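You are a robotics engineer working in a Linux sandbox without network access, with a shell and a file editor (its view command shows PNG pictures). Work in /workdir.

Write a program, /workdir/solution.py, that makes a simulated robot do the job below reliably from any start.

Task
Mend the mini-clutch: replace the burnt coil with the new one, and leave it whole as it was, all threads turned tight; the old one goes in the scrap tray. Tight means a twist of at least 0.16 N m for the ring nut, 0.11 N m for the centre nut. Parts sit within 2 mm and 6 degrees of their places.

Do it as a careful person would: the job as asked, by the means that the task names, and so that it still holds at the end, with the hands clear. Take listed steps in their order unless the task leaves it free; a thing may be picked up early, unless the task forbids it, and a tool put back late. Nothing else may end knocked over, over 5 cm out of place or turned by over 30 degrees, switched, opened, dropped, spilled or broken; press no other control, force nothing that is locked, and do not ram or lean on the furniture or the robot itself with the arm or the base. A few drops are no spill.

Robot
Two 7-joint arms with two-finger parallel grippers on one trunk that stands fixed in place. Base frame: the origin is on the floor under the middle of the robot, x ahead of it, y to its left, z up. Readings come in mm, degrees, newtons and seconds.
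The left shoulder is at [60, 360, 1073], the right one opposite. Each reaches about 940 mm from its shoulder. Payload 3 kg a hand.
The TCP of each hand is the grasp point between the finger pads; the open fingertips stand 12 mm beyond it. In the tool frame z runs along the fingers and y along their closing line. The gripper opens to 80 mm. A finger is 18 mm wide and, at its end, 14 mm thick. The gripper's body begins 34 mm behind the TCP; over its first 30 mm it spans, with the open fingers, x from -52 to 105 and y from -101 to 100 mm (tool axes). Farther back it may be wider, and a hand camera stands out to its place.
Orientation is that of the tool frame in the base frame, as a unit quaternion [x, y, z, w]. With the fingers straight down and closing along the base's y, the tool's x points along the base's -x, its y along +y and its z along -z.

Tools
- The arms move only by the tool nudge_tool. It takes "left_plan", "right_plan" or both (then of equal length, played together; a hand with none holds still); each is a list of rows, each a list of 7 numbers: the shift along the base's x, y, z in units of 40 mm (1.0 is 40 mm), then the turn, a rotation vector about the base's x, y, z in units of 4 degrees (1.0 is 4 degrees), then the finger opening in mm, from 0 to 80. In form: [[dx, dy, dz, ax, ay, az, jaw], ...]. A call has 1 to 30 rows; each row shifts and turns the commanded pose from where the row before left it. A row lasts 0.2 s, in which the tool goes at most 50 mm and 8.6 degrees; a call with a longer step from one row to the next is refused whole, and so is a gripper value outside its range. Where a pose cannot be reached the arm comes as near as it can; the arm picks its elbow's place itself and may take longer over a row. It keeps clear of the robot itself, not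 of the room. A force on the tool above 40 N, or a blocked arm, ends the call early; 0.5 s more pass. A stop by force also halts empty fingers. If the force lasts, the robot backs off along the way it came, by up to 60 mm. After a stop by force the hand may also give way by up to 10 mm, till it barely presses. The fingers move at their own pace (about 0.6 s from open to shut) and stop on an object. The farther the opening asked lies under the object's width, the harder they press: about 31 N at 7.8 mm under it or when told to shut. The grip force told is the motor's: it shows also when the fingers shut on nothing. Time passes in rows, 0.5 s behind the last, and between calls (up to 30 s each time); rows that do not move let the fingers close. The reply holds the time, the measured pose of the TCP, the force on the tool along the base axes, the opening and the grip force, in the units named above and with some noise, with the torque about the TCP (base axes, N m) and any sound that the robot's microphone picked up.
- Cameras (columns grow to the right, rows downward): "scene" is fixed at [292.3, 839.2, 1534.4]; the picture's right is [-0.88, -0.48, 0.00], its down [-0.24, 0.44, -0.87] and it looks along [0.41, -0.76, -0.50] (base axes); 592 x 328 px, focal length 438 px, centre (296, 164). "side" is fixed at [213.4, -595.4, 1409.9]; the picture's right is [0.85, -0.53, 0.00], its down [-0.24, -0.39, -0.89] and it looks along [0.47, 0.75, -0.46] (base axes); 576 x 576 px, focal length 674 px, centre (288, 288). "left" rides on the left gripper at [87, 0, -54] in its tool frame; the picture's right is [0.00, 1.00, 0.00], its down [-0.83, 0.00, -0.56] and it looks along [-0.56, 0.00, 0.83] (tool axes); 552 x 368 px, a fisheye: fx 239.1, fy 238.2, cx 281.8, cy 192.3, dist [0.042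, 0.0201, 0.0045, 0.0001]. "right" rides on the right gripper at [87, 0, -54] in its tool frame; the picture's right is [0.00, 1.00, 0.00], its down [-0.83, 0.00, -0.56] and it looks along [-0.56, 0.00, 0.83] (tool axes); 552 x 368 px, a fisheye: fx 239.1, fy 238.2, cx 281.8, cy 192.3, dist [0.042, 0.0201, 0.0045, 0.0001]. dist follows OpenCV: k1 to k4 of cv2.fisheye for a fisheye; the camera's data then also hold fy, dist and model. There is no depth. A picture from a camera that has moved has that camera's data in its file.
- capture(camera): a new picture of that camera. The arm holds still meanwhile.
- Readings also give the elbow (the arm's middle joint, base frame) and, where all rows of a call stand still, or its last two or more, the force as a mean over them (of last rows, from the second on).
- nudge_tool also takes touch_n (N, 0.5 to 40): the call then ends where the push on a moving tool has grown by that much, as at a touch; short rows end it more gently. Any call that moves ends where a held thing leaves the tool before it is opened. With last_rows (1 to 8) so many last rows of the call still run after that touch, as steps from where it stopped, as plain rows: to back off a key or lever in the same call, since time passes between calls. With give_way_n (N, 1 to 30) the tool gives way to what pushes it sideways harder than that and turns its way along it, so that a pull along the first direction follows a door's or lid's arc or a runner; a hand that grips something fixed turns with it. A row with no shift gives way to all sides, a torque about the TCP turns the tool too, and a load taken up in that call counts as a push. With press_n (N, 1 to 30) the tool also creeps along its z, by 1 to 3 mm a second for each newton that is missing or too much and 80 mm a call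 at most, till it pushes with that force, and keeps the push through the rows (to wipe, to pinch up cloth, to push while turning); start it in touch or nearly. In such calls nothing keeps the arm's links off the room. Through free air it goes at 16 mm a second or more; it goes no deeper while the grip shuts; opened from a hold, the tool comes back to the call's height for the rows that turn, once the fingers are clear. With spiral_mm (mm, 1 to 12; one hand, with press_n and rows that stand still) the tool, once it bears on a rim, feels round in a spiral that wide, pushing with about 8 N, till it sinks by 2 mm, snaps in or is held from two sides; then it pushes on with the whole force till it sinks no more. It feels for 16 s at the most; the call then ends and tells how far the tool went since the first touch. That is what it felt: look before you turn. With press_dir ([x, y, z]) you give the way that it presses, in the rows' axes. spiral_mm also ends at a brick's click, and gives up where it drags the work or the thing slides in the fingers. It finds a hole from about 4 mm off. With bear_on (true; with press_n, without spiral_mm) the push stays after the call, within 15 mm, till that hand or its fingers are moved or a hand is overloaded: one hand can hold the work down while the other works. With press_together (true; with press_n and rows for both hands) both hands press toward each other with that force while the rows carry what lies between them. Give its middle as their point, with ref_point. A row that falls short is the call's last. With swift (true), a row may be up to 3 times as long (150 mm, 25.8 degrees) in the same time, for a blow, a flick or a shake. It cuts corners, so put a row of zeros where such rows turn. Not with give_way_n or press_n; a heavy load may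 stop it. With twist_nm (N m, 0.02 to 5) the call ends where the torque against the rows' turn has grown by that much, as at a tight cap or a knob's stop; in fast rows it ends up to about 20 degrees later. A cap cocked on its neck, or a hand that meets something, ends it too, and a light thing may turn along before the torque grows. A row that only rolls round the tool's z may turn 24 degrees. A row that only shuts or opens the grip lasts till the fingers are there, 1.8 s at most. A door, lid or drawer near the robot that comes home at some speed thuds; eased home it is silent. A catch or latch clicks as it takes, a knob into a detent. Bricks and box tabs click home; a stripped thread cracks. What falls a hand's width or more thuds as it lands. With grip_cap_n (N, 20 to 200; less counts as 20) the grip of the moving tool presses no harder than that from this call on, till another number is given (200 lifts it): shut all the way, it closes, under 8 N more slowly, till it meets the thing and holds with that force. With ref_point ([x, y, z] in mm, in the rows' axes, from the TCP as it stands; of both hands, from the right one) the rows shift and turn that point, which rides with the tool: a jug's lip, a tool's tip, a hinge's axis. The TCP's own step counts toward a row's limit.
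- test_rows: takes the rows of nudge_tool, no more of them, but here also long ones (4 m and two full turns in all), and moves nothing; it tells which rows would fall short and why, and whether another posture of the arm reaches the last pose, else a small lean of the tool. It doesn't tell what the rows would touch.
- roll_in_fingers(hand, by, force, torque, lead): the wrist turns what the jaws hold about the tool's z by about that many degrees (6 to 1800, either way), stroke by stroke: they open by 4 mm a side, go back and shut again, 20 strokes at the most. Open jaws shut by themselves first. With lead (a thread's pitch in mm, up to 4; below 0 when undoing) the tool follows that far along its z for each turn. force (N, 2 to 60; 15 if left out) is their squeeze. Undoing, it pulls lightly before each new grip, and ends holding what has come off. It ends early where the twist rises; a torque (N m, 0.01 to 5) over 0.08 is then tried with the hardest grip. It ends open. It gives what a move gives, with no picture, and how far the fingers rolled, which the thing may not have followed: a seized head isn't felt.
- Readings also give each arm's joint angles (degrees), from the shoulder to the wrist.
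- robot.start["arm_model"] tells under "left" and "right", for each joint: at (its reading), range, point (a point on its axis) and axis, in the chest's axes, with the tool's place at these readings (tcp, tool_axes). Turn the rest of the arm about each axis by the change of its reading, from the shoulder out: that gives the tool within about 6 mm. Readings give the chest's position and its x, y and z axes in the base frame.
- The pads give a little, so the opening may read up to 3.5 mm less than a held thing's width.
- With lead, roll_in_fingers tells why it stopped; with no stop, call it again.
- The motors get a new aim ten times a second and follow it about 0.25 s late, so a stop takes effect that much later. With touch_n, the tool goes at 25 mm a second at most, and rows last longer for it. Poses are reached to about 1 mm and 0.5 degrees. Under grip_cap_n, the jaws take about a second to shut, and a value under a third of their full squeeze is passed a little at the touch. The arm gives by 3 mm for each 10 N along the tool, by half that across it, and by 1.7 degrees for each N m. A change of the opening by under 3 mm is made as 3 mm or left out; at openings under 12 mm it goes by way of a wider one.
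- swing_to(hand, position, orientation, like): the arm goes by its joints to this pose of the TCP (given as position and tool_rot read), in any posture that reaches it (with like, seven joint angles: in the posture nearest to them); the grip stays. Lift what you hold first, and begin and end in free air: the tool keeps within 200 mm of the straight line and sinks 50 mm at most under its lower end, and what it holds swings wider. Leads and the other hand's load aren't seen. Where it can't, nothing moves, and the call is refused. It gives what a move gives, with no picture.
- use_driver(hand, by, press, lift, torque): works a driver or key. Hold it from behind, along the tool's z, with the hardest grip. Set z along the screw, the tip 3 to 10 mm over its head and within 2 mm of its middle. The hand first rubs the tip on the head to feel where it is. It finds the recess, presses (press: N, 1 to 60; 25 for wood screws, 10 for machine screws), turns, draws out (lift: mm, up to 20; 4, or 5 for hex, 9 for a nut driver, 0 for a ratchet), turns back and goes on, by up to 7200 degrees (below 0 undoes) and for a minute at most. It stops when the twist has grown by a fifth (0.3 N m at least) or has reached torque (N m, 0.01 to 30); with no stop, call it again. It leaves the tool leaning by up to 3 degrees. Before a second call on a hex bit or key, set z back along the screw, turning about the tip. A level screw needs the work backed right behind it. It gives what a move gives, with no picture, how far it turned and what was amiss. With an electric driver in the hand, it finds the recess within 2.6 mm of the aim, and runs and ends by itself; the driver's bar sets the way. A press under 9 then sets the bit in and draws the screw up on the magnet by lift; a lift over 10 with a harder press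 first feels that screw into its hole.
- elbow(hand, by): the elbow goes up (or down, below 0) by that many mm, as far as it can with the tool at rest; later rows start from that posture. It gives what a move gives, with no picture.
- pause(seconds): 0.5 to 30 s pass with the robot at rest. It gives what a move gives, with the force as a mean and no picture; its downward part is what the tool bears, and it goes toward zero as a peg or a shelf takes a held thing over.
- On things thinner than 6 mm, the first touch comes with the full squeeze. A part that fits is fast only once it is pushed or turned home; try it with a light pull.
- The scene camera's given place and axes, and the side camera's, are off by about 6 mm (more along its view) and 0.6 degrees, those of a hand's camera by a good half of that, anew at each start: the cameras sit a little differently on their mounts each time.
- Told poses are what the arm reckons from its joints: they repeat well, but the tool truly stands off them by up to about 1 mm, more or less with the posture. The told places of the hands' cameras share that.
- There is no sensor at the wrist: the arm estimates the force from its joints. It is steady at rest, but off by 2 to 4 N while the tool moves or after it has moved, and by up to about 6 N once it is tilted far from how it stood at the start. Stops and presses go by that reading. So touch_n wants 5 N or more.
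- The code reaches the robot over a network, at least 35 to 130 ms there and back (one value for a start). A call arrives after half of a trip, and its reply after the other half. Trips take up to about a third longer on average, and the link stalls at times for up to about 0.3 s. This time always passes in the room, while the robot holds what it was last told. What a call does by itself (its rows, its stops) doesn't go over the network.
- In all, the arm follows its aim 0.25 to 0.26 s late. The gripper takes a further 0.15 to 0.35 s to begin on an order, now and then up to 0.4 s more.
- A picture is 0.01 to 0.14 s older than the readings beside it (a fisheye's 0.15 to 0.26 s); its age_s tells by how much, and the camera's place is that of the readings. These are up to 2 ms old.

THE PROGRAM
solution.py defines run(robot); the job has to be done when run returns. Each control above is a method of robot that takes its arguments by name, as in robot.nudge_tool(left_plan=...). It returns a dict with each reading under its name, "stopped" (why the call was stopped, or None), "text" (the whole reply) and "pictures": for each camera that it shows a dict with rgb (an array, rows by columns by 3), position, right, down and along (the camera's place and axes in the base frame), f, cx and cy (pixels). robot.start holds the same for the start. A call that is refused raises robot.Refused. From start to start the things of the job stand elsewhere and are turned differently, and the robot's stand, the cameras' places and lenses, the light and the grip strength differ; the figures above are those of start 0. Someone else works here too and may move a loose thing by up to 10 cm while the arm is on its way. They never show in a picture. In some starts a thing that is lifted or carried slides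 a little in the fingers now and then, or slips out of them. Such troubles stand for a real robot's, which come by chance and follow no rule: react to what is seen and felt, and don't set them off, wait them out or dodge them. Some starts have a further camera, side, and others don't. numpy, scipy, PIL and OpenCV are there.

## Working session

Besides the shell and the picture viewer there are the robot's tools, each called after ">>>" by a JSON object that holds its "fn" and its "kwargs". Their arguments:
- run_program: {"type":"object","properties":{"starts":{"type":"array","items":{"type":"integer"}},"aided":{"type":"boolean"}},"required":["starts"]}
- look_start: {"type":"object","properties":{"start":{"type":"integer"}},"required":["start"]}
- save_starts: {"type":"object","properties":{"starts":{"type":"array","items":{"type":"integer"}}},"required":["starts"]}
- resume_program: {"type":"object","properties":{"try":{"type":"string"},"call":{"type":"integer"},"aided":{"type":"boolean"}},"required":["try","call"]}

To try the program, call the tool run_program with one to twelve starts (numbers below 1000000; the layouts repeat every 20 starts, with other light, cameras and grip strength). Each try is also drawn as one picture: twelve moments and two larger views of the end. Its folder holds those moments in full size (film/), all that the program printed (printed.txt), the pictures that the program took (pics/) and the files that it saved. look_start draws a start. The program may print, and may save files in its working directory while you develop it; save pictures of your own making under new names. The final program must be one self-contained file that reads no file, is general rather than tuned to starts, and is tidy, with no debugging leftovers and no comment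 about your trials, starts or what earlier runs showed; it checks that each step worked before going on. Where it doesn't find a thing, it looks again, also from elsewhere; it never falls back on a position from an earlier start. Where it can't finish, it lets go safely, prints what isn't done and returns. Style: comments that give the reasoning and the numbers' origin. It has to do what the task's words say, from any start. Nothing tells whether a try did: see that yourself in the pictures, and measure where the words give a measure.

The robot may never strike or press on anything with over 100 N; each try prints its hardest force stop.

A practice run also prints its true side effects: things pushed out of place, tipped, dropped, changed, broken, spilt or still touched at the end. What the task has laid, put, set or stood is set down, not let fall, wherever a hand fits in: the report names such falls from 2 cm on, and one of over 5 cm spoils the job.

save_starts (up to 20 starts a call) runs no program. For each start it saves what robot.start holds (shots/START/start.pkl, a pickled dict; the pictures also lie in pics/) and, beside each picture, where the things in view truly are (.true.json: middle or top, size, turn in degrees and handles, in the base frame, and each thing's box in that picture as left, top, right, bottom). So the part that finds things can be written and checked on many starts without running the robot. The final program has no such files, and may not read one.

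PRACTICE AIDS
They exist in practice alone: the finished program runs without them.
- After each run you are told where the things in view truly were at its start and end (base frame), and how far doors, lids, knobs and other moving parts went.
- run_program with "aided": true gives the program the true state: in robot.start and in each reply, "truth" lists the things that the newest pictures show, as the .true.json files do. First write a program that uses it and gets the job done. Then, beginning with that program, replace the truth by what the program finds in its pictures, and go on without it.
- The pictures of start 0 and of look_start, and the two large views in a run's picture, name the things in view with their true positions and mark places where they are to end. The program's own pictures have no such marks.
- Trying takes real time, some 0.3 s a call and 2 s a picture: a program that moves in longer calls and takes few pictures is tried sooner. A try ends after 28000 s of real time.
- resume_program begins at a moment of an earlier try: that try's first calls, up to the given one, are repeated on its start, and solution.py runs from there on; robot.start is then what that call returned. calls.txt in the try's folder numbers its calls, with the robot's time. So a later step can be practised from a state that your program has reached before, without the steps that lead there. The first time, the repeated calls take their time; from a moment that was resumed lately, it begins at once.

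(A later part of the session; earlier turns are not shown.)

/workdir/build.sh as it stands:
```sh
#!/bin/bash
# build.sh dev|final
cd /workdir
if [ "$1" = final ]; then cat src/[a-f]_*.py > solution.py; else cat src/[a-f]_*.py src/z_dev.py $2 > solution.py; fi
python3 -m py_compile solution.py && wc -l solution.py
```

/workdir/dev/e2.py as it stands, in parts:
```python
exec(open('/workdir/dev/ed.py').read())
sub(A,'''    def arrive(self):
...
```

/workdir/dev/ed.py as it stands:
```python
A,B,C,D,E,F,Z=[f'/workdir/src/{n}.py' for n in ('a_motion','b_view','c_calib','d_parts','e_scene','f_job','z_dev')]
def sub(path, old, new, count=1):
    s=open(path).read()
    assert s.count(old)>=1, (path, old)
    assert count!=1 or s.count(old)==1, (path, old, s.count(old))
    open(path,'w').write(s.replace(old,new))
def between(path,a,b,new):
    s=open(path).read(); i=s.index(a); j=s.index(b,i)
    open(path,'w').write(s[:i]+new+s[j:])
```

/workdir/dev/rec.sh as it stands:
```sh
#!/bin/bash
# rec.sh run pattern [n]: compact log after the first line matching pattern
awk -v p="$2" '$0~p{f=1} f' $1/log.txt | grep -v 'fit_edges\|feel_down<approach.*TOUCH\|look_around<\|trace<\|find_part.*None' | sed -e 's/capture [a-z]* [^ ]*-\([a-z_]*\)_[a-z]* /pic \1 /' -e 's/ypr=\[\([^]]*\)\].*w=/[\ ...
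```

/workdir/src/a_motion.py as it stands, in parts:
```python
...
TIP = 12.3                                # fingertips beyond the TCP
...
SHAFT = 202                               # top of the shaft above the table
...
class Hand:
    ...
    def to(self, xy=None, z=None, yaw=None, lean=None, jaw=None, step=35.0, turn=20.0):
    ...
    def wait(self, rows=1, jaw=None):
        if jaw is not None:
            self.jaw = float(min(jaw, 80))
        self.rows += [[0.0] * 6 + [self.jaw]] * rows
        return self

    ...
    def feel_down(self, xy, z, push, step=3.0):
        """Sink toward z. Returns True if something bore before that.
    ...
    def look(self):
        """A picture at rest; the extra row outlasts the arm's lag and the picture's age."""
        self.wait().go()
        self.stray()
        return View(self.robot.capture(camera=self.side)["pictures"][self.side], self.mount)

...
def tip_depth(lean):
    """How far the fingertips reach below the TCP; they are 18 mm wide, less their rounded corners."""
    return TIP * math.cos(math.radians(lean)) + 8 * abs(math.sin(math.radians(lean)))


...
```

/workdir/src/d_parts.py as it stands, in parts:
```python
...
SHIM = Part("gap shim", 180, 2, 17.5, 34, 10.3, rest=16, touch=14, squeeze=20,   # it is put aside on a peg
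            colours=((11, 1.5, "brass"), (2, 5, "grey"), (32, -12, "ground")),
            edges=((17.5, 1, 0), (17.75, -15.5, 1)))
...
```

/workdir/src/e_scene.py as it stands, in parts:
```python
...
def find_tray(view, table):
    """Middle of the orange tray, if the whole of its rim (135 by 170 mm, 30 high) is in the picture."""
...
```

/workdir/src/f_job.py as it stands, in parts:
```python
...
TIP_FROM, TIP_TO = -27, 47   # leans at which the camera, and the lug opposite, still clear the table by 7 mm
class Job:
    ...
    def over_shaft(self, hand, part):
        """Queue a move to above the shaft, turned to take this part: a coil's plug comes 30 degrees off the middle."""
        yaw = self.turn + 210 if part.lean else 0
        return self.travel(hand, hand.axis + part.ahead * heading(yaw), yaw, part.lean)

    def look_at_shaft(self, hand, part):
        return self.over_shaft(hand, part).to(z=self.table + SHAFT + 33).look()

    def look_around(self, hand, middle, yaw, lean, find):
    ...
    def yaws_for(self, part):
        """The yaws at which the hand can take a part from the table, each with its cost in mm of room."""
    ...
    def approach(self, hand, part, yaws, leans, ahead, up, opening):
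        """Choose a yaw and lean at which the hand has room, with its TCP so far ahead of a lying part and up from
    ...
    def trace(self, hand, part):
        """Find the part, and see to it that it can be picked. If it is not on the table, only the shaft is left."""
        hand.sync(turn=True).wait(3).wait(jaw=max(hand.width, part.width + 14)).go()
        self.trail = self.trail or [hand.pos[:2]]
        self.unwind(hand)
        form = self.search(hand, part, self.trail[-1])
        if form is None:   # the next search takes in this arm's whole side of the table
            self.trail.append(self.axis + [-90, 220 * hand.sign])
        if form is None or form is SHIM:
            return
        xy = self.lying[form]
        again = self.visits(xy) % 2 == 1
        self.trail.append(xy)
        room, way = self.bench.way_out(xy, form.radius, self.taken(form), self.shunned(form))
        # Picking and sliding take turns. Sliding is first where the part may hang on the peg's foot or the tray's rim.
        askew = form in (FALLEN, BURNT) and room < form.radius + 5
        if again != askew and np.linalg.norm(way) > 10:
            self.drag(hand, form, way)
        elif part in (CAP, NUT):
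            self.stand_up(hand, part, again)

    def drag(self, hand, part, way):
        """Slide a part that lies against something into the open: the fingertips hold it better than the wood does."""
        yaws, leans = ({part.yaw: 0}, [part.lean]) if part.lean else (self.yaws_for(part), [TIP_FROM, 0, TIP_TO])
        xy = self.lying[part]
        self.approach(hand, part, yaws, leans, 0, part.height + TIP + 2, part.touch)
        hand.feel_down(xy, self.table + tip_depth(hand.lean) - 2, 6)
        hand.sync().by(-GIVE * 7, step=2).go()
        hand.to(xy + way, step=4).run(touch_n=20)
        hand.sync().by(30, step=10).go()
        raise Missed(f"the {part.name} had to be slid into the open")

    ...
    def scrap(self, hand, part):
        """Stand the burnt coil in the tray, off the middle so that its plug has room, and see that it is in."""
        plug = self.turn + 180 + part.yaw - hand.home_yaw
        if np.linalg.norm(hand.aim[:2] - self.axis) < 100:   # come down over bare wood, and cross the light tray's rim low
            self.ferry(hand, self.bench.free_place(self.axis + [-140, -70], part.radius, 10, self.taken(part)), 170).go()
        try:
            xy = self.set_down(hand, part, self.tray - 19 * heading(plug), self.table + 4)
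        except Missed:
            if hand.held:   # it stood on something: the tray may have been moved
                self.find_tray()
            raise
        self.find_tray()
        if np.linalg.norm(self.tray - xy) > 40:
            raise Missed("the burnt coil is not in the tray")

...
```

```bash
cd /workdir; dev/rec.sh runs/050_start17 'let go of the burnt' 170 | grep -v 'settle\|feel_down<approach' | head -100 | cut -c1-140
```

```text
## EXPERIMENT let go of the burnt coil (off) at 98; trying again
313 pic look_around []
 >> find_part burnt coil [532.1 30.5]
315 pic look_around []
 >> find_part burnt coil [532.45 26.9 ]
 >> plug_heading 120.39999999999996
 >> search burnt coil [532.45 26.9 ]
316 approach<drag burntcoil r jaw=54 p=[532.0, 27.1, 1103.1] [-160.5 31.7 -0.4] w=54.0 
 >> approach burnt coil yaw 200
319 feel_down<drag burntcoil r jaw=54 {'touch_n': 6} p=[531.6, 27.4, 880.0] [-160.5 31.8 -0.3] w=54.0 TOUCH 
320 feel_down<drag burntcoil r jaw=54 {'touch_n': 6} p=[532.3, 27.2, 880.3] [-160. 31.8 0.4] w=54.0 TOUCH 
321 drag<trace burntcoil r jaw=54 p=[532.2, 26.9, 880.1] [-160. 32.1 -0.1] w=54.0 
322 drag<trace burntcoil r jaw=54 {'touch_n': 20} p=[549.4, 23.8, 879.6] [-160.2 32. -1. ] w=54.3 
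323 drag<trace burntcoil r jaw=54 p=[551.5, 21.3, 904.7] [-160.1 31.7 -0.2] w=54.0 
## the burnt coil had to be slid into the open; trying again
326 pic look_around []
 >> find_part burnt coil [532.9 29.55]
328 pic look_around []
 >> find_part burnt coil [533.9 27.75]
 >> plug_heading 126.19999999999999
 >> search burnt coil [533.9 27.75]
329 approach<pick_from_table burntcoil r jaw=80 p=[526.6, 29.1, 1103.7] [175.2 32.1 0.2] w=80.1 
 >> approach burnt coil yaw 175
332 look_closely<pick_from_table burntcoil r jaw=80 p=[527.0, 28.4, 906.6] [175.2 32.1 0.2] w=80.1 
333 pic look_closely []
 >> find_part burnt coil [532.85 29.35]
 >> plug_heading 92.80000000000001
334 look_closely<pick_from_table burntcoil r jaw=80 p=[526.3, 29.4, 906.3] [175.2 32.1 0.2] w=80.1 
335 pic look_closely []
 >> find_part burnt coil [532.85 29.55]
 >> plug_heading None
## the burnt coil is not where it was; trying again
338 pic look_around []
 >> find_part burnt coil [533.25 29.55]
340 pic look_around []
 >> find_part burnt coil [533.35 27.65]
 >> plug_heading 128.19999999999996
 >> search burnt coil [533.35 27.65]
341 approach<drag burntcoil r jaw=54 p=[532.8, 28.6, 1103.8] [-160.1 32.2 -0. ] w=54.0 
 >> approach burnt coil yaw 200
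344 feel_down<drag burntcoil r jaw=54 {'touch_n': 6} p=[532.9, 28.3, 880.0] [-160.1 32.1 -0. ] w=54.0 TOUCH 
345 feel_down<drag burntcoil r jaw=54 {'touch_n': 6} p=[533.0, 28.4, 880.0] [-160.1 32.1 -0. ] w=54.0 TOUCH 
346 drag<trace burntcoil r jaw=54 p=[533.0, 28.5, 879.9] [-160.1 32.4 -0.1] w=54.0 
347 drag<trace burntcoil r jaw=54 {'touch_n': 20} p=[548.5, 19.0, 879.6] [-160.2 32.3 -0.7] w=54.3 
348 drag<trace burntcoil r jaw=54 p=[550.6, 17.0, 905.4] [-160. 32.1 0. ] w=54.0 
## the burnt coil had to be slid into the open; trying again
351 pic look_around []
 >> find_part burnt coil [537.55 29. ]
353 pic look_around []
 >> find_part burnt coil [537.8 26.85]
 >> plug_heading 221.6
 >> search burnt coil [537.8 26.85]
354 approach<drag burntcoil r jaw=54 p=[538.1, 27.1, 1102.8] [-160.1 32.1 0.1] w=54.0 
 >> approach burnt coil yaw 200
357 feel_down<drag burntcoil r jaw=54 {'touch_n': 6} p=[538.0, 27.8, 880.1] [-160.1 32.1 -0. ] w=54.0 TOUCH 
358 feel_down<drag burntcoil r jaw=54 {'touch_n': 6} p=[537.9, 27.1, 879.9] [-160.1 32.1 -0. ] w=54.0 TOUCH 
359 drag<trace burntcoil r jaw=54 p=[537.9, 27.2, 879.8] [-160.3 32.3 -0.2] w=54.0 
360 drag<trace burntcoil r jaw=54 {'touch_n': 20} p=[553.6, 11.1, 878.5] [-160.3 32.2 -0.8] w=54.3 
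361 drag<trace burntcoil r jaw=54 p=[554.8, 8.6, 904.6] [-160.1 32.1 0.1] w=54.0 
## the burnt coil had to be slid into the open; trying again
364 pic look_around []
 >> find_part burnt coil [543.7 23.8]
366 pic look_around []
 >> find_part burnt coil [543.7 21.3]
 >> plug_heading 136.2
 >> search burnt coil [543.7 21.3]
367 approach<drag burntcoil r jaw=54 p=[544.9, 21.6, 1103.8] [-160.1 31.9 -0.1] w=54.0 
 >> approach burnt coil yaw 200
370 feel_down<drag burntcoil r jaw=54 {'touch_n': 6} p=[544.5, 21.6, 879.8] [-160.1 31.9 -0.1] w=54.0 TOUCH 
371 feel_down<drag burntcoil r jaw=54 {'touch_n': 6} p=[544.5, 21.5, 879.8] [-160.1 31.9 0.1] w=54.0 TOUCH 
372 drag<trace burntcoil r jaw=54 p=[544.5, 21.6, 879.7] [-160.1 32.2 -0.1] w=54.0 
373 drag<trace burntcoil r jaw=54 {'touch_n': 20} p=[556.6, 8.7, 878.8] [-160.2 31.9 -0.8] w=54.0 
374 drag<trace burntcoil r jaw=54 p=[557.9, 6.3, 904.7] [-160.1 31.9 -0.1] w=54.0 
## the burnt coil had to be slid into the open; trying again
377 pic look_around []
 >> find_part burnt coil [546.3 22.15]
379 pic look_around []
 >> find_part burnt coil [546.85 20.5 ]
 >> plug_heading 221.39999999999995
 >> search burnt coil [546.85 20.5 ]
380 approach<pick_from_table burntcoil r jaw=80 p=[542.7, 16.8, 1103.1] [-130. 32. -0.2] w=80.1 
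 >> approach burnt coil yaw 230
383 look_closely<pick_from_table burntcoil r jaw=80 p=[543.8, 14.9, 908.0] [-129.9 32. -0. ] w=80.1 
384 pic look_closely []
 >> find_part burnt coil [546.2 22.1]
 >> plug_heading 220.6
385 look_closely<pick_from_table burntcoil r jaw=80 p=[543.1, 16.4, 907.5] [-129.9 32. -0. ] w=80.1 
386 pic look_closely []
 >> find_part burnt coil [546.4 22.05]
 >> plug_heading 311.19999999999993
392 feel_down<grasp burntcoil r jaw=80 {'touch_n': 7} p=[541.1, 17.7, 861.3] [-130. 32.1 -0.1] w=80.1 
393 shut<clasp burntcoil r jaw=0 {'grip_cap_n': 200} p=[542.6, 16.7, 860.8] [-129.9 31.9 0. ] w=72.3 
 >> grasp burnt coil ahead -6.54 w 72.3
394 pick_from_table<burntcoil r jaw=0 p=[542.1, 16.7, 910.9] [-129.9 31.7 -0.1] w=72.3 
395 arrive<set_down burntcoil r jaw=0 p=[606.3, -124.6, 911.5] [-159.8 31.6 -0.3] w=72.3 
401 feel_down<lower burntcoil r jaw=0 {'touch_n': 9} p=[606.5, -124.8, 873.2] [-159.8 31.8 -0.3] w=72.3 TOUCH 
402 feel_down<lower burntcoil r jaw=0 {'touch_n': 9} p=[607.0, -123.3, 873.3] [-160.1 32. 0.2] w=72.3 TOUCH 
403 lower<set_down burntcoil r jaw=0 p=[606.4, -123.5, 877.7] [-160.1 32. 0.3] w=72.3 
405 pic look_around []
 >> find_tray None
```

```bash
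cd /workdir; cat > /tmp/e5.py <<'EOF'
exec(open('/workdir/dev/ed.py').read())
sub(F,'''        return self.over_shaft(hand, part).to(z=self.table + SHAFT + 33).look()
''','''        return self.over_shaft(hand.wait(jaw=80), part).to(z=self.table + SHAFT + 33).look()
''')
sub(F,'''        if form is None:   # the next search takes in this arm's whole side of the table
            self.trail.append(self.axis + [-90, 220 * hand.sign])
        if form is None or form is SHIM:
            return
''','''        if form is None:   # the next search takes in this arm's whole side of the table
            self.trail.append(self.axis + [-90, 220 * hand.sign])
            return
''')
between(F,'''    def drag(self, hand, part, way):''','''        hand.feel_down(xy, self.table + tip_depth(hand.lean) - 2, 6)''','''    def drag(self, hand, part, way):
        """Slide a part into the open, by its rim on that side: the fingertips hold it better than the wood does."""
        yaws, leans = ({part.yaw: 0}, [part.lean]) if part.lean else (self.yaws_for(part), [TIP_FROM, 0, TIP_TO])
        xy = self.lying[part] = self.lying[part] + way / np.linalg.norm(way) * max(part.radius - 8, 0)
        self.approach(hand, part, yaws, leans, 0, part.rest + part.height + TIP + 2, 0)
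''')
sub(F,'''            if hand.held:   # it stood on something: the tray may have been moved
                self.find_tray()
''','''            if hand.held:   # it stood on something: the tray may have been moved, or the plug be elsewhere
                self.find_tray()
                hand.home_yaw += 90
''')
EOF
python3 /tmp/e5.py; cat dev/slip2.py > dev/slip3.py; echo 'SEED = 3; WHICH = ("gap shim", "ring nut", "burnt coil", "pulley", "clutch plate", "new coil"); CHANCE = 0.25; NEAR, FAR = 60, 140' >> dev/slip3.py; ./build.sh dev dev/slip3.py
```

```text
1421 solution.py
```

>>> {"fn": "run_program", "kwargs": {"starts": [0,3,12,17,18,21,24,33,42,46,52,53], "aided": true}}

```text
start 0: the program ran to its end; ended at 1277 s after 665 calls; force stops 2, the hardest at 40 N; side effects: none; picture: runs/051_start0/film.png
truly, at the start (base frame, mm): new coil middle [782.0, -76.0, 852.0], turned -108.0 degrees; six-rib pulley middle [720.0, 140.0, 992.0], turned -90.0 degrees; clutch plate middle [720.0, 140.0, 1013.0], turned -90.0 degrees; dust cap middle [720.0, 140.0, 1036.0], turned -90.0 degrees; burnt coil middle [705.0, 140.0, 982.0], turned -90.0 degrees; scrap top [615.0, -90.0, 844.0], turned -90.0 degrees
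truly, at the end (base frame, mm): new coil middle [706.0, 140.0, 982.0], turned -89.0 degrees; six-rib pulley middle [720.0, 140.0, 992.0], turned -89.0 degrees; gap shim middle [595.0, 205.0, 857.0], turned -87.0 degrees; clutch plate middle [678.0, 449.0, 853.0], turned -90.0 degrees; ring nut middle [720.0, 140.0, 1013.0], turned -56.0 degrees; centre nut middle [578.0, 369.0, 845.0], turned 120.0 degrees; dust cap middle [583.0, 439.0, 849.0], turned -91.0 degrees; burnt coil middle [619.0, -91.0, 856.0], turned -100.0 degrees; scrap top [615.0, -90.0, 844.0], turned -90.0 degrees; leaflet middle [929.0, 282.0, 973.0], turned -99.0 degrees; scrap tray middle [615.0, -90.0, 855.0], turned -90.0 degrees
truly, parts that move: spare ring pliers grip turns from 0 (shut) to 9 (open) degrees: -0 at the start, -0 to -0 on the way, -0 at the end
PLAN [('ring nut', True)]
EXPERIMENT let go of the ring nut (fit) at 93; trying again
the ring nut is not where it was; trying again
the ring nut had to be slid into the open; trying again
the ring nut had to be slid into the open; trying again
the jaws read 16.8 mm on the ring nut; trying again
the ring nut slipped out of the fingers; trying again
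the jaws read 16.8 mm on the ring nut; trying again
the jaws read 16.8 mm on the ring nut; trying again
the jaws read 16.8 mm on the ring nut; trying again
the jaws read 16.8 mm on the ring nut; trying again
the jaws read 16.8 mm on the ring nut; trying again
the jaws read 16.8 mm on the ring nut; trying again
Stopped: twelve tries with the ring nut have failed.
Not done: fit the ring nut; fit the gap shim; fit the clutch plate; fit the centre nut; fit the dust cap; clear the left hand.

start 3: the program ran to its end; ended at 1073 s after 563 calls; force stops 0; side effects: none; picture: runs/051_start3/film.png
truly, at the start (base frame, mm): new coil middle [767.0, -63.0, 852.0], turned -81.0 degrees; six-rib pulley middle [720.0, 90.0, 992.0], turned -90.0 degrees; clutch plate middle [720.0, 90.0, 1013.0], turned -90.0 degrees; dust cap middle [720.0, 90.0, 1036.0], turned -90.0 degrees; burnt coil middle [705.0, 90.0, 982.0], turned -90.0 degrees; scrap top [615.0, -140.0, 844.0], turned -90.0 degrees; scrap tray middle [615.0, -140.0, 855.0], turned -90.0 degrees
truly, at the end (base frame, mm): new coil middle [705.0, 90.0, 982.0], turned -90.0 degrees; six-rib pulley middle [720.0, 90.0, 992.0], turned -90.0 degrees; clutch plate middle [720.0, 90.0, 1013.0], turned -91.0 degrees; dust cap middle [720.0, 90.0, 1036.0], turned -91.0 degrees; burnt coil middle [619.0, -140.0, 856.0], turned -104.0 degrees; scrap top [615.0, -140.0, 844.0], turned -90.0 degrees; scrap tray middle [615.0, -140.0, 855.0], turned -90.0 degrees
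truly, parts that move: spare ring pliers grip turns from 0 (shut) to 9 (open) degrees: -0 at the start, -0 to -0 on the way, -0 at the end
PLAN [('burnt coil', False), ('burnt coil', True), ('ring nut', False)]
EXPERIMENT let go of the ring nut (off) at 126; trying again
EXPERIMENT let go of the burnt coil (off) at 129; trying again
The clutch is whole again with the new coil, and the burnt one is in the tray.

start 12: the program ran to its end; ended at 800 s after 458 calls; force stops 0; side effects: none; picture: runs/051_start12/film.png
truly, at the start (base frame, mm): new coil middle [764.0, -109.0, 852.0], turned -103.0 degrees; six-rib pulley middle [720.0, 90.0, 992.0], turned -90.0 degrees; clutch plate middle [720.0, 90.0, 1013.0], turned -90.0 degrees; dust cap middle [720.0, 90.0, 1036.0], turned -90.0 degrees; burnt coil middle [705.0, 90.0, 982.0], turned -90.0 degrees; scrap top [615.0, -140.0, 844.0], turned -90.0 degrees
truly, at the end (base frame, mm): new coil middle [764.0, -109.0, 852.0], turned -103.0 degrees; six-rib pulley middle [720.0, 90.0, 992.0], turned -90.0 degrees; gap shim middle [615.0, 144.0, 849.0], turned -87.0 degrees; clutch plate middle [679.0, 398.0, 853.0], turned -90.0 degrees; ring nut middle [720.0, 90.0, 1013.0], turned -90.0 degrees; centre nut middle [579.0, 318.0, 845.0], turned 120.0 degrees; dust cap middle [584.0, 388.0, 849.0], turned -90.0 degrees; burnt coil middle [705.0, 90.0, 982.0], turned -90.0 degrees; scrap top [615.0, -140.0, 844.0], turned -90.0 degrees; leaflet middle [981.0, 20.0, 973.0], turned -82.0 degrees; scrap tray middle [615.0, -140.0, 855.0], turned -90.0 degrees
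truly, parts that move: spare ring pliers grip turns from 0 (shut) to 9 (open) degrees: -0 at the start, -0 to -0 on the way, -0 at the end
PLAN [('clutch plate', True), ('gap shim', False), ('pulley', False)]
EXPERIMENT let go of the gap shim (off) at 113; trying again
the jaws read 16.9 mm on the gap shim; trying again
the jaws read 16.9 mm on the gap shim; trying again
the jaws read 16.9 mm on the gap shim; trying again
the jaws read 16.9 mm on the gap shim; trying again
the jaws read 16.9 mm on the gap shim; trying again
the jaws read 16.9 mm on the gap shim; trying again
the jaws read 16.9 mm on the gap shim; trying again
the jaws read 16.9 mm on the gap shim; trying again
the jaws read 16.9 mm on the gap shim; trying again
the jaws read 16.9 mm on the gap shim; trying again
the jaws read 16.9 mm on the gap shim; trying again
Stopped: twelve tries with the gap shim have failed.
Not done: take off the gap shim; take off the ring nut; take off the pulley; clear the left hand; find the scrap tray; find the new coil; put the burnt coil in the scrap tray; fit the new coil; clear the right hand; fit the pulley; fit the ring nut; fit the gap shim; fit the clutch plate; fit the centre nut; fit the dust cap; clear the left hand.

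start 17: the program ran to its end; ended at 789 s after 406 calls; force stops 1, the hardest at 40 N; side effects: none; picture: runs/051_start17/film.png
truly, at the start (base frame, mm): new coil middle [766.0, -151.0, 852.0], turned -91.0 degrees; six-rib pulley middle [720.0, 90.0, 992.0], turned -90.0 degrees; clutch plate middle [720.0, 90.0, 1013.0], turned -90.0 degrees; dust cap middle [720.0, 90.0, 1036.0], turned -90.0 degrees; burnt coil middle [705.0, 90.0, 982.0], turned -90.0 degrees; scrap top [615.0, -140.0, 844.0], turned -90.0 degrees
truly, at the end (base frame, mm): new coil middle [766.0, -151.0, 852.0], turned -91.0 degrees; six-rib pulley middle [727.0, 331.0, 856.0], turned 135.0 degrees; gap shim middle [594.0, 155.0, 857.0], turned -33.0 degrees; clutch plate middle [674.0, 400.0, 853.0], turned -91.0 degrees; ring nut middle [632.0, 257.0, 845.0], turned 127.0 degrees; centre nut middle [577.0, 322.0, 845.0], turned 120.0 degrees; dust cap middle [583.0, 392.0, 849.0], turned -91.0 degrees; burnt coil middle [705.0, 90.0, 982.0], turned -90.0 degrees; scrap top [615.0, -140.0, 844.0], turned -90.0 degrees; leaflet middle [940.0, 135.0, 973.0], turned -77.0 degrees; scrap tray middle [615.0, -140.0, 855.0], turned -90.0 degrees
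truly, parts that move: spare ring pliers grip turns from 0 (shut) to 9 (open) degrees: -0 at the start, -0 to -0 on the way, -0 at the end
PLAN [('clutch plate', True), ('gap shim', False), ('gap shim', True), ('pulley', False)]
EXPERIMENT let go of the gap shim (off) at 105; trying again
the gap shim had to be slid into the open; trying again
EXPERIMENT let go of the pulley (off) at 132; trying again
the pulley is not where it was; trying again
the pulley had to be slid into the open; trying again
the pulley is not where it was; trying again
the pulley had to be slid into the open; trying again
the pulley is not on the shaft; trying again
the pulley is not where it was; trying again
the pulley is not on the shaft; trying again
the pulley had to be slid into the open; trying again
the pulley is not on the shaft; trying again
the pulley is not where it was; trying again
the pulley is not on the shaft; trying again
Stopped: twelve tries with the pulley have failed.
Not done: take off the pulley; clear the left hand; find the scrap tray; find the new coil; put the burnt coil in the scrap tray; fit the new coil; clear the right hand; fit the pulley; fit the ring nut; fit the gap shim; fit the clutch plate; fit the centre nut; fit the dust cap; clear the left hand.

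start 18: the program ran to its end; ended at 790 s after 423 calls; force stops 1, the hardest at 40 N; side effects: none; picture: runs/051_start18/film.png
truly, at the start (base frame, mm): new coil middle [783.0, 33.0, 852.0], turned -84.0 degrees; six-rib pulley middle [720.0, 190.0, 992.0], turned -90.0 degrees; clutch plate middle [720.0, 190.0, 1013.0], turned -90.0 degrees; dust cap middle [720.0, 190.0, 1036.0], turned -90.0 degrees; burnt coil middle [705.0, 190.0, 982.0], turned -90.0 degrees; scrap top [615.0, -40.0, 844.0], turned -90.0 degrees
truly, at the end (base frame, mm): new coil middle [783.0, 33.0, 852.0], turned -84.0 degrees; six-rib pulley middle [720.0, 190.0, 992.0], turned -90.0 degrees; gap shim middle [596.0, 254.0, 857.0], turned -82.0 degrees; clutch plate middle [675.0, 499.0, 853.0], turned -62.0 degrees; ring nut middle [656.0, 278.0, 851.0], turned -118.0 degrees; centre nut middle [581.0, 419.0, 845.0], turned 120.0 degrees; dust cap middle [586.0, 489.0, 849.0], turned -90.0 degrees; burnt coil middle [705.0, 190.0, 982.0], turned -90.0 degrees; scrap top [615.0, -40.0, 844.0], turned -90.0 degrees; scrap tray middle [615.0, -40.0, 855.0], turned -90.0 degrees; leaflet middle [1000.0, 115.0, 973.0], turned -86.0 degrees
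truly, parts that move: spare ring pliers grip turns from 0 (shut) to 9 (open) degrees: -0 at the start, -0 to -0 on the way, -0 at the end
PLAN [('clutch plate', False), ('ring nut', False)]
EXPERIMENT let go of the clutch plate (off) at 139; trying again
EXPERIMENT let go of the ring nut (off) at 125; trying again
the ring nut is not on the shaft; trying again
the ring nut is not on the shaft; trying again
the ring nut is not on the shaft; trying again
the ring nut is not on the shaft; trying again
the ring nut is not on the shaft; trying again
the ring nut is not on the shaft; trying again
the ring nut is not on the shaft; trying again
the ring nut is not on the shaft; trying again
the ring nut is not on the shaft; trying again
the ring nut is not on the shaft; trying again
the ring nut is not on the shaft; trying again
Stopped: twelve tries with the ring nut have failed.
Not done: take off the ring nut; take off the pulley; clear the left hand; find the scrap tray; find the new coil; put the burnt coil in the scrap tray; fit the new coil; clear the right hand; fit the pulley; fit the ring nut; fit the gap shim; fit the clutch plate; fit the centre nut; fit the dust cap; clear the left hand.

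start 21: the program ran to its end; ended at 1148 s after 594 calls; force stops 0; side effects: none; picture: runs/051_start21/film.png
truly, at the start (base frame, mm): new coil middle [791.0, -103.0, 852.0], turned -96.0 degrees; six-rib pulley middle [720.0, 90.0, 992.0], turned -90.0 degrees; clutch plate middle [720.0, 90.0, 1013.0], turned -90.0 degrees; dust cap middle [720.0, 90.0, 1036.0], turned -90.0 degrees; burnt coil middle [705.0, 90.0, 982.0], turned -90.0 degrees; scrap top [615.0, -140.0, 844.0], turned -90.0 degrees
truly, at the end (base frame, mm): new coil middle [706.0, 90.0, 982.0], turned -90.0 degrees; six-rib pulley middle [720.0, 90.0, 992.0], turned -90.0 degrees; clutch plate middle [720.0, 90.0, 1013.0], turned -91.0 degrees; dust cap middle [720.0, 90.0, 1036.0], turned -90.0 degrees; burnt coil middle [619.0, -142.0, 856.0], turned -100.0 degrees; scrap top [615.0, -140.0, 844.0], turned -90.0 degrees; scrap tray middle [615.0, -140.0, 855.0], turned -90.0 degrees
truly, parts that move: spare ring pliers grip turns from 0 (shut) to 9 (open) degrees: -0 at the start, -0 to -0 on the way, -0 at the end
PLAN [('gap shim', False), ('ring nut', False), ('ring nut', True)]
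EXPERIMENT let go of the gap shim (off) at 112; trying again
the hand has no room at the gap shim; trying again
the gap shim had to be slid into the open; trying again
EXPERIMENT let go of the ring nut (off) at 124; trying again
EXPERIMENT let go of the ring nut (fit) at 63; trying again
The clutch is whole again with the new coil, and the burnt one is in the tray.

start 24: the program ran to its end; ended at 1234 s after 642 calls; force stops 0; side effects: none; picture: runs/051_start24/film.png
truly, at the start (base frame, mm): new coil middle [770.0, -92.0, 852.0], turned -101.0 degrees; six-rib pulley middle [720.0, 90.0, 992.0], turned -90.0 degrees; clutch plate middle [720.0, 90.0, 1013.0], turned -90.0 degrees; dust cap middle [720.0, 90.0, 1036.0], turned -90.0 degrees; burnt coil middle [705.0, 90.0, 982.0], turned -90.0 degrees; scrap top [615.0, -140.0, 844.0], turned -90.0 degrees
truly, at the end (base frame, mm): new coil middle [706.0, 90.0, 982.0], turned -91.0 degrees; six-rib pulley middle [720.0, 90.0, 992.0], turned -91.0 degrees; gap shim middle [641.0, 118.0, 841.0], turned -65.0 degrees; clutch plate middle [679.0, 400.0, 853.0], turned -90.0 degrees; ring nut middle [720.0, 90.0, 1013.0], turned 136.0 degrees; centre nut middle [579.0, 320.0, 845.0], turned 120.0 degrees; dust cap middle [583.0, 391.0, 849.0], turned -90.0 degrees; burnt coil middle [619.0, -140.0, 856.0], turned -103.0 degrees; scrap top [615.0, -140.0, 844.0], turned -90.0 degrees; scrap tray middle [615.0, -140.0, 855.0], turned -90.0 degrees; leaflet middle [991.0, 35.0, 973.0], turned -80.0 degrees
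truly, parts that move: spare ring pliers grip turns from 0 (shut) to 9 (open) degrees: -0 at the start, -0 to -0 on the way, -0 at the end
PLAN [('burnt coil', False), ('gap shim', True), ('ring nut', True)]
EXPERIMENT let go of the burnt coil (off) at 131; trying again
EXPERIMENT let go of the ring nut (fit) at 124; trying again
EXPERIMENT let go of the gap shim (fit) at 113; trying again
the hand does not get to the gap shim; trying again
the hand has no room at the gap shim; trying again
the hand does not get to the gap shim; trying again
the hand has no room at the gap shim; trying again
the jaws read 16.8 mm on the gap shim; trying again
the jaws read 16.8 mm on the gap shim; trying again
the jaws read 16.8 mm on the gap shim; trying again
the jaws read 16.8 mm on the gap shim; trying again
the jaws read 16.8 mm on the gap shim; trying again
the jaws read 16.8 mm on the gap shim; trying again
the jaws read 16.8 mm on the gap shim; trying again
Stopped: twelve tries with the gap shim have failed.
Not done: fit the gap shim; fit the clutch plate; fit the centre nut; fit the dust cap; clear the left hand.

start 33: the program ran to its end; ended at 1162 s after 609 calls; force stops 1, the hardest at 40 N; side effects: none; picture: runs/051_start33/film.png
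truly, at the start (base frame, mm): new coil middle [765.0, -143.0, 852.0], turned -87.0 degrees; six-rib pulley middle [720.0, 90.0, 992.0], turned -90.0 degrees; clutch plate middle [720.0, 90.0, 1013.0], turned -90.0 degrees; dust cap middle [720.0, 90.0, 1036.0], turned -90.0 degrees; burnt coil middle [705.0, 90.0, 982.0], turned -90.0 degrees; scrap top [615.0, -140.0, 844.0], turned -90.0 degrees
truly, at the end (base frame, mm): new coil middle [706.0, 90.0, 982.0], turned -90.0 degrees; six-rib pulley middle [720.0, 90.0, 992.0], turned -90.0 degrees; clutch plate middle [720.0, 90.0, 1013.0], turned -91.0 degrees; dust cap middle [720.0, 90.0, 1036.0], turned -91.0 degrees; burnt coil middle [618.0, -141.0, 856.0], turned -100.0 degrees; scrap top [615.0, -140.0, 844.0], turned -90.0 degrees; scrap tray middle [615.0, -140.0, 855.0], turned -90.0 degrees
truly, parts that move: spare ring pliers grip turns from 0 (shut) to 9 (open) degrees: -0 at the start, -0 to -0 on the way, -0 at the end
PLAN [('new coil', True), ('ring nut', False), ('ring nut', True)]
EXPERIMENT let go of the ring nut (off) at 124; trying again
EXPERIMENT let go of the new coil (fit) at 137; trying again
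EXPERIMENT let go of the ring nut (fit) at 124; trying again
The clutch is whole again with the new coil, and the burnt one is in the tray.

start 42: the program ran to its end; ended at 1028 s after 510 calls; force stops 0; side effects: none; picture: runs/051_start42/film.png
truly, at the start (base frame, mm): new coil middle [783.0, -143.0, 852.0], turned -87.0 degrees; six-rib pulley middle [720.0, 90.0, 992.0], turned -90.0 degrees; clutch plate middle [720.0, 90.0, 1013.0], turned -90.0 degrees; dust cap middle [720.0, 90.0, 1036.0], turned -90.0 degrees; burnt coil middle [705.0, 90.0, 982.0], turned -90.0 degrees; scrap top [615.0, -140.0, 844.0], turned -90.0 degrees
truly, at the end (base frame, mm): new coil middle [706.0, 90.0, 982.0], turned -90.0 degrees; six-rib pulley middle [720.0, 90.0, 992.0], turned -90.0 degrees; clutch plate middle [720.0, 90.0, 1013.0], turned -90.0 degrees; dust cap middle [720.0, 90.0, 1036.0], turned -90.0 degrees; burnt coil middle [619.0, -141.0, 856.0], turned -100.0 degrees; scrap top [615.0, -140.0, 844.0], turned -90.0 degrees; scrap tray middle [615.0, -140.0, 855.0], turned -90.0 degrees
truly, parts that move: spare ring pliers grip turns from 0 (shut) to 9 (open) degrees: -0 at the start, -0 to -0 on the way, -0 at the end
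PLAN []
The clutch is whole again with the new coil, and the burnt one is in the tray.

start 46: the program ran to its end; ended at 1074 s after 546 calls; force stops 0; side effects: none; picture: runs/051_start46/film.png
truly, at the start (base frame, mm): new coil middle [758.0, -65.0, 852.0], turned -91.0 degrees; six-rib pulley middle [720.0, 90.0, 992.0], turned -90.0 degrees; clutch plate middle [720.0, 90.0, 1013.0], turned -90.0 degrees; dust cap middle [720.0, 90.0, 1036.0], turned -90.0 degrees; burnt coil middle [705.0, 90.0, 982.0], turned -90.0 degrees; scrap top [615.0, -140.0, 844.0], turned -90.0 degrees; scrap tray middle [615.0, -140.0, 855.0], turned -90.0 degrees
truly, at the end (base frame, mm): new coil middle [705.0, 90.0, 982.0], turned -91.0 degrees; six-rib pulley middle [720.0, 90.0, 992.0], turned -91.0 degrees; clutch plate middle [720.0, 90.0, 1013.0], turned -90.0 degrees; dust cap middle [720.0, 90.0, 1036.0], turned -90.0 degrees; burnt coil middle [620.0, -142.0, 856.0], turned -99.0 degrees; scrap top [615.0, -140.0, 844.0], turned -90.0 degrees; scrap tray middle [615.0, -140.0, 855.0], turned -90.0 degrees
truly, parts that move: spare ring pliers grip turns from 0 (shut) to 9 (open) degrees: -0 at the start, -0 to -0 on the way, -0 at the end
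PLAN [('clutch plate', False), ('new coil', True)]
EXPERIMENT let go of the clutch plate (off) at 139; trying again
EXPERIMENT let go of the new coil (fit) at 134; trying again
The clutch is whole again with the new coil, and the burnt one is in the tray.

start 52: the program ran to its end; ended at 1313 s after 679 calls; force stops 0; side effects: none; picture: runs/051_start52/film.png
truly, at the start (base frame, mm): new coil middle [764.0, -109.0, 852.0], turned -103.0 degrees; six-rib pulley middle [720.0, 90.0, 992.0], turned -90.0 degrees; clutch plate middle [720.0, 90.0, 1013.0], turned -90.0 degrees; dust cap middle [720.0, 90.0, 1036.0], turned -90.0 degrees; burnt coil middle [705.0, 90.0, 982.0], turned -90.0 degrees; scrap top [615.0, -140.0, 844.0], turned -90.0 degrees
truly, at the end (base frame, mm): new coil middle [706.0, 90.0, 982.0], turned -91.0 degrees; six-rib pulley middle [720.0, 90.0, 992.0], turned -90.0 degrees; clutch plate middle [720.0, 90.0, 1013.0], turned -91.0 degrees; dust cap middle [720.0, 90.0, 1036.0], turned -91.0 degrees; burnt coil middle [619.0, -141.0, 856.0], turned -100.0 degrees; scrap top [615.0, -140.0, 844.0], turned -90.0 degrees; scrap tray middle [615.0, -140.0, 855.0], turned -90.0 degrees
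truly, parts that move: spare ring pliers grip turns from 0 (shut) to 9 (open) degrees: -0 at the start, -0 to -0 on the way, -0 at the end
PLAN [('clutch plate', True), ('gap shim', False), ('gap shim', True), ('new coil', False), ('new coil', True)]
EXPERIMENT let go of the gap shim (off) at 113; trying again
the gap shim had to be slid into the open; trying again
EXPERIMENT let go of the new coil (fit) at 73; trying again
the fingers do not go round the new coil; trying again
the hand has no room at the new coil; trying again
EXPERIMENT let go of the gap shim (fit) at 99; trying again
the gap shim had to be slid into the open; trying again
the gap shim had to be slid into the open; trying again
EXPERIMENT let go of the clutch plate (fit) at 137; trying again
the dust cap is not where it was; trying again
The clutch is whole again with the new coil, and the burnt one is in the tray.

start 53: the program ran to its end; ended at 1079 s after 554 calls; force stops 0; side effects: none; picture: runs/051_start53/film.png
truly, at the start (base frame, mm): new coil middle [765.0, -143.0, 852.0], turned -87.0 degrees; six-rib pulley middle [720.0, 90.0, 992.0], turned -90.0 degrees; clutch plate middle [720.0, 90.0, 1013.0], turned -90.0 degrees; dust cap middle [720.0, 90.0, 1036.0], turned -90.0 degrees; burnt coil middle [705.0, 90.0, 982.0], turned -90.0 degrees; scrap top [615.0, -140.0, 844.0], turned -90.0 degrees
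truly, at the end (base frame, mm): new coil middle [706.0, 90.0, 982.0], turned -90.0 degrees; six-rib pulley middle [720.0, 90.0, 992.0], turned -102.0 degrees; clutch plate middle [720.0, 90.0, 1013.0], turned -90.0 degrees; dust cap middle [720.0, 90.0, 1036.0], turned -91.0 degrees; burnt coil middle [619.0, -141.0, 856.0], turned -100.0 degrees; scrap top [615.0, -140.0, 844.0], turned -90.0 degrees; scrap tray middle [615.0, -140.0, 855.0], turned -90.0 degrees
truly, parts that move: spare ring pliers grip turns from 0 (shut) to 9 (open) degrees: -0 at the start, -0 to -0 on the way, -0 at the end
PLAN [('pulley', False)]
EXPERIMENT let go of the pulley (off) at 132; trying again
the clutch plate is not where it was; trying again
The clutch is whole again with the new coil, and the burnt one is in the tray.
```

```bash
cd /workdir; dev/rec.sh runs/051_start0 'let go of the ring' 400 | grep -v 'settle\|feel_down<approach\|look_around \[' | head -120 | cut -c1-150
```

```text
## EXPERIMENT let go of the ring nut (fit) at 93; trying again
 >> find_part ring nut [672.55 243.8 ]
 >> find_part ring nut [673.6 244.1]
 >> search ring nut [673.6 244.1]
346 approach<pick_from_table ringnut l jaw=55 p=[673.6, 243.7, 1102.3] [-89.7 0.2 0.1] w=54.8 
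 >> approach ring nut yaw -90
349 look_closely<pick_from_table ringnut l jaw=55 p=[673.8, 243.3, 891.6] [-89.6 0.2 0.1] w=54.8 
350 pic look_closely [('ring nut', [673.0, 243.0, 851.0], -84.0, 160)]
## the ring nut is not where it was; trying again
 >> find_part ring nut [673.05 243.45]
 >> find_part ring nut [673.6 243.45]
 >> search ring nut [673.6 243.45]
356 approach<drag ringnut l jaw=0 p=[670.2, 256.8, 1102.1] [-90. -0.3 0.2] w=0.0 
 >> approach ring nut yaw -90
359 feel_down<drag ringnut l jaw=0 {'touch_n': 6} p=[670.2, 256.9, 865.7] [-90. -0.3 0.2] w=0.0 TOUCH 
360 feel_down<drag ringnut l jaw=0 {'touch_n': 6} p=[670.2, 256.8, 865.7] [-90. -0.1 0.1] w=0.0 TOUCH 
361 drag<trace ringnut l jaw=0 p=[670.4, 256.8, 865.5] [-90.2 -0.2 0.2] w=0.0 
362 drag<trace ringnut l jaw=0 {'touch_n': 20} p=[666.9, 266.6, 864.6] [-90. -0.3 -0.3] w=0.0 stopped in row 5 (left hand): the force on the tool pass
363 drag<trace ringnut l jaw=0 p=[667.1, 266.4, 894.2] [-90. -0.1 0.1] w=0.0 
## the ring nut had to be slid into the open; trying again
 >> find_part ring nut [673.5 254.4]
 >> find_part ring nut [673.8 253.9]
 >> search ring nut [673.8 253.9]
369 approach<drag ringnut l jaw=0 p=[669.8, 267.6, 1101.7] [-90.1 0.1 -0.1] w=0.0 
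 >> approach ring nut yaw -90
372 feel_down<drag ringnut l jaw=0 {'touch_n': 6} p=[669.5, 267.2, 863.9] [-90.1 -0. -0.2] w=0.0 TOUCH 
373 feel_down<drag ringnut l jaw=0 {'touch_n': 6} p=[669.6, 267.2, 863.9] [-90.1 -0. -0.2] w=0.0 TOUCH 
374 drag<trace ringnut l jaw=0 p=[669.6, 267.2, 863.7] [-90.1 -0.5 0.2] w=0.0 
375 drag<trace ringnut l jaw=0 {'touch_n': 20} p=[656.5, 317.8, 861.4] [-90.3 -0.5 0.3] w=0.0 
376 drag<trace ringnut l jaw=0 p=[655.3, 319.3, 888.5] [-90.2 -0.4 0.1] w=0.0 
## the ring nut had to be slid into the open; trying again
 >> find_part ring nut [660.35 304.65]
 >> find_part ring nut [660.75 305.25]
 >> search ring nut [660.75 305.25]
382 approach<pick_from_table ringnut l jaw=55 p=[661.5, 305.9, 1102.5] [59.7 0.1 -0.1] w=54.8 
 >> approach ring nut yaw 60
385 look_closely<pick_from_table ringnut l jaw=55 p=[660.6, 305.2, 890.9] [59.7 0.1 -0.1] w=54.8 
386 pic look_closely [('ring nut', [661.0, 304.0, 845.0], -87.0, 180)]
 >> find_part ring nut [660.85 305.05]
387 look_closely<pick_from_table ringnut l jaw=55 p=[660.6, 305.1, 891.0] [59.7 0.1 -0.1] w=54.8 
388 pic look_closely [('ring nut', [661.0, 304.0, 845.0], -87.0, 180)]
 >> find_part ring nut [661.05 305.1 ]
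391 feel_down<grasp ringnut l jaw=55 {'touch_n': 7} p=[661.6, 304.7, 855.0] [59.7 0.1 -0.1] w=54.8 
392 shut<clasp ringnut l jaw=0 {'grip_cap_n': 200} p=[661.6, 304.7, 855.1] [60.3 0.1 -0.1] w=41.2 
 >> grasp ring nut ahead 0.08 w 41.2
393 pick_from_table<ringnut l jaw=0 p=[661.4, 304.7, 905.4] [60.3 0.2 0.5] w=41.2 
394 arrive<fit ringnut l jaw=0 p=[719.6, 140.0, 1070.7] [84.9 0.3 0.3] w=41.2 
397 feel_down<lower ringnut l jaw=0 {'touch_n': 5} p=[720.3, 140.4, 1026.6] [84.8 0.3 0.3] w=41.2 
 >> lower ring nut above -6.0
398 screw_on<fit ringnut l jaw=0 p=[720.4, 140.2, 1023.7] [145.5 0.5 0.2] w=41.2 
399 regrip<screw_on ringnut l jaw=52 p=[720.6, 140.2, 1023.4] [85.4 0.2 0.3] w=52.2 
400 shut<clasp ringnut l jaw=0 {'grip_cap_n': 200} p=[720.0, 139.6, 1031.7] [85.1 0.2 0.2] w=16.8 
401 clasp<regrip ringnut l jaw=55 p=[720.0, 139.7, 1031.6] [85.1 0.3 0.2] w=54.8 
## the jaws read 16.8 mm on the ring nut; trying again
 >> search ring nut None
415 arrive<pick_from_shaft ringnut l jaw=55 p=[720.3, 139.6, 1101.5] [0.2 0.2 0.1] w=54.8 
416 arrive<top_of ringnut l jaw=33 p=[720.5, 139.7, 1101.6] [0.3 0.1 0.1] w=32.8 
417 feel_down<top_of ringnut l jaw=33 {'touch_n': 6} p=[720.9, 140.0, 1038.3] [0.3 0.1 0.1] w=32.8 
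418 top_of<pick_from_shaft ringnut l jaw=33 {'touch_n': 6} p=[720.3, 139.7, 1029.7] [0.3 0.2 0. ] w=32.8 TOUCH 
419 press<top_of ringnut l jaw=33 {'press_n': 8} p=[720.4, 139.7, 1029.5] [0.3 0. 0. ] w=32.8 
420 press<top_of ringnut l jaw=33 p=[720.2, 140.0, 1042.7] [0.3 0.1 0.1] w=32.8 
 >> top_of ring nut -0.1
423 feel_down<grasp ringnut l jaw=55 {'touch_n': 7} p=[720.4, 140.0, 1021.6] [-0.2 0.1 0.1] w=54.8 
424 shut<clasp ringnut l jaw=0 {'grip_cap_n': 200} p=[719.7, 139.5, 1024.5] [-0.1 -0.3 0.2] w=40.9 
 >> grasp ring nut ahead 0.3 w 40.9
425 regrip<unscrew ringnut l jaw=52 p=[719.4, 139.4, 1023.4] [144.4 -0.4 0.1] w=51.9 
426 shut<clasp ringnut l jaw=0 {'grip_cap_n': 200} p=[720.5, 140.1, 1023.3] [144.7 -0.4 0.1] w=40.9 
427 unscrew<pick_from_shaft ringnut l jaw=0 p=[720.6, 139.5, 1027.9] [84.6 -0.2 -0.2] w=40.9 
428 pick_from_shaft<ringnut l jaw=0 p=[720.7, 140.0, 1056.5] [84.6 -0.3 -0.3] w=25.5 stopped in row 4 (left hand): the held thing left the tool
## the ring nut slipped out of the fingers; trying again
 >> search ring nut None
442 arrive<pick_from_shaft ringnut l jaw=55 p=[720.7, 139.6, 1103.0] [-0.1 0.1 -0.2] w=55.4 
443 arrive<top_of ringnut l jaw=33 p=[720.9, 139.9, 1103.0] [ 0. 0. -0.3] w=33.3 
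444 feel_down<top_of ringnut l jaw=33 {'touch_n': 6} p=[720.9, 139.6, 1038.5] [-0. 0.1 -0.3] w=33.3 
445 top_of<pick_from_shaft ringnut l jaw=33 {'touch_n': 6} p=[720.9, 139.8, 1029.5] [ 0. 0. -0.2] w=33.3 TOUCH 
446 press<top_of ringnut l jaw=33 {'press_n': 8} p=[720.8, 139.7, 1029.4] [ 0.1 -0.1 -0.1] w=33.3 
447 press<top_of ringnut l jaw=33 p=[720.6, 140.2, 1042.2] [0.1 0.1 0.3] w=33.3 
 >> top_of ring nut -0.2
451 feel_down<grasp ringnut l jaw=55 {'touch_n': 7} p=[720.3, 139.9, 1023.1] [0.1 0.1 0.5] w=55.4 
452 shut<clasp ringnut l jaw=0 {'grip_cap_n': 200} p=[719.4, 139.5, 1023.4] [0.1 0.1 0.3] w=40.9 
 >> grasp ring nut ahead 0.6 w 40.9
453 regrip<unscrew ringnut l jaw=52 p=[720.3, 140.0, 1023.4] [144.7 -0. 0.4] w=51.9 
454 shut<clasp ringnut l jaw=0 {'grip_cap_n': 200} p=[719.8, 140.0, 1023.2] [145. -0. 0.4] w=40.9 
455 unscrew<pick_from_shaft ringnut l jaw=0 p=[719.6, 140.1, 1026.9] [84.9 -0.1 0.3] w=40.9 
456 pick_from_shaft<ringnut l jaw=0 p=[719.3, 139.8, 1067.2] [84.9 -0.1 0.3] w=40.9 
457 arrive<fit ringnut l jaw=0 p=[719.5, 139.8, 1070.1] [84.9 -0.1 0.3] w=40.9 
463 feel_down<lower ringnut l jaw=0 {'touch_n': 5} p=[719.8, 140.2, 1027.3] [84.9 -0.1 0.2] w=40.9 
 >> lower ring nut above -5.3
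464 screw_on<fit ringnut l jaw=0 p=[719.6, 140.0, 1024.3] [145.1 0.2 0.2] w=40.9 
465 regrip<screw_on ringnut l jaw=52 p=[719.4, 140.9, 1023.9] [85.5 0.1 0.1] w=51.9 
466 shut<clasp ringnut l jaw=0 {'grip_cap_n': 200} p=[720.1, 139.6, 1031.5] [85.1 0.1 0.1] w=16.8 
467 clasp<regrip ringnut l jaw=55 p=[720.1, 139.6, 1031.5] [85.1 0.1 0.1] w=54.8 
## the jaws read 16.8 mm on the ring nut; trying again
 >> search ring nut None
481 arrive<pick_from_shaft ringnut l jaw=55 p=[720.2, 139.2, 1102.7] [-0.1 -0.1 0. ] w=54.8 
482 arrive<top_of ringnut l jaw=33 p=[720.2, 139.5, 1102.8] [ 0. -0.1 0. ] w=32.8 
483 feel_down<top_of ringnut l jaw=33 {'touch_n': 6} p=[720.1, 139.5, 1038.7] [ 0. -0.1 0. ] w=32.8 
484 top_of<pick_from_shaft ringnut l jaw=33 {'touch_n': 6} p=[720.4, 139.2, 1029.7] [ 0. -0.1 0. ] w=32.8 TOUCH 
485 press<top_of ringnut l jaw=33 {'press_n': 8} p=[720.4, 139.0, 1029.5] [-0. -0.3 0.1] w=32.8 
486 press<top_of ringnut l jaw=33 p=[720.3, 139.7, 1041.2] [ 0. -0.1 0. ] w=32.8 
 >> top_of ring nut -0.1
491 feel_down<grasp ringnut l jaw=55 {'touch_n': 7} p=[720.0, 140.1, 1023.4] [ 0. -0.1 0. ] w=54.8 
492 shut<clasp ringnut l jaw=0 {'grip_cap_n': 200} p=[720.1, 140.0, 1023.7] [-0.1 -0.1 0. ] w=40.9 
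 >> grasp ring nut ahead -0.1 w 40.9
493 regrip<unscrew ringnut l jaw=52 p=[720.5, 139.8, 1023.2] [144.8 0.1 -0. ] w=51.9 
494 shut<clasp ringnut l jaw=0 {'grip_cap_n': 200} p=[719.4, 139.7, 1023.6] [144.8 0.1 -0.1] w=40.6 
495 unscrew<pick_from_shaft ringnut l jaw=0 p=[719.5, 139.7, 1027.7] [85.1 -0. -0.2] w=40.6 
496 pick_from_shaft<ringnut l jaw=0 p=[719.6, 140.3, 1067.4] [85.1 0. 0. ] w=40.6 
497 arrive<fit ringnut l jaw=0 p=[719.4, 139.6, 1071.3] [85.1 -0. -0.2] w=40.6 
503 feel_down<lower ringnut l jaw=0 {'touch_n': 5} p=[719.5, 140.0, 1026.3] [85.1 -0. -0.2] w=40.6 
 >> lower ring nut above -6.3
504 screw_on<fit ringnut l jaw=0 p=[719.8, 139.6, 1023.7] [145.6 -0. 0.3] w=40.6 
505 regrip<screw_on ringnut l jaw=52 p=[720.2, 138.4, 1024.1] [85.3 -0.1 0.1] w=51.6 
506 shut<clasp ringnut l jaw=0 {'grip_cap_n': 200} p=[720.0, 140.5, 1030.8] [85.1 0. 0. ] w=16.8 
507 clasp<regrip ringnut l jaw=55 p=[720.0, 140.5, 1030.8] [85.1 0. 0. ] w=54.8 
## the jaws read 16.8 mm on the ring nut; trying again
 >> search ring nut None
521 arrive<pick_from_shaft ringnut l jaw=55 p=[720.5, 139.6, 1102.5] [0. 0.5 0.2] w=54.8 
522 arrive<top_of ringnut l jaw=33 p=[720.5, 140.0, 1102.8] [0.1 0.3 0.2] w=32.8 
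523 feel_down<top_of ringnut l jaw=33 {'touch_n': 6} p=[720.4, 140.0, 1038.6] [0.1 0.3 0.2] w=32.8 
```

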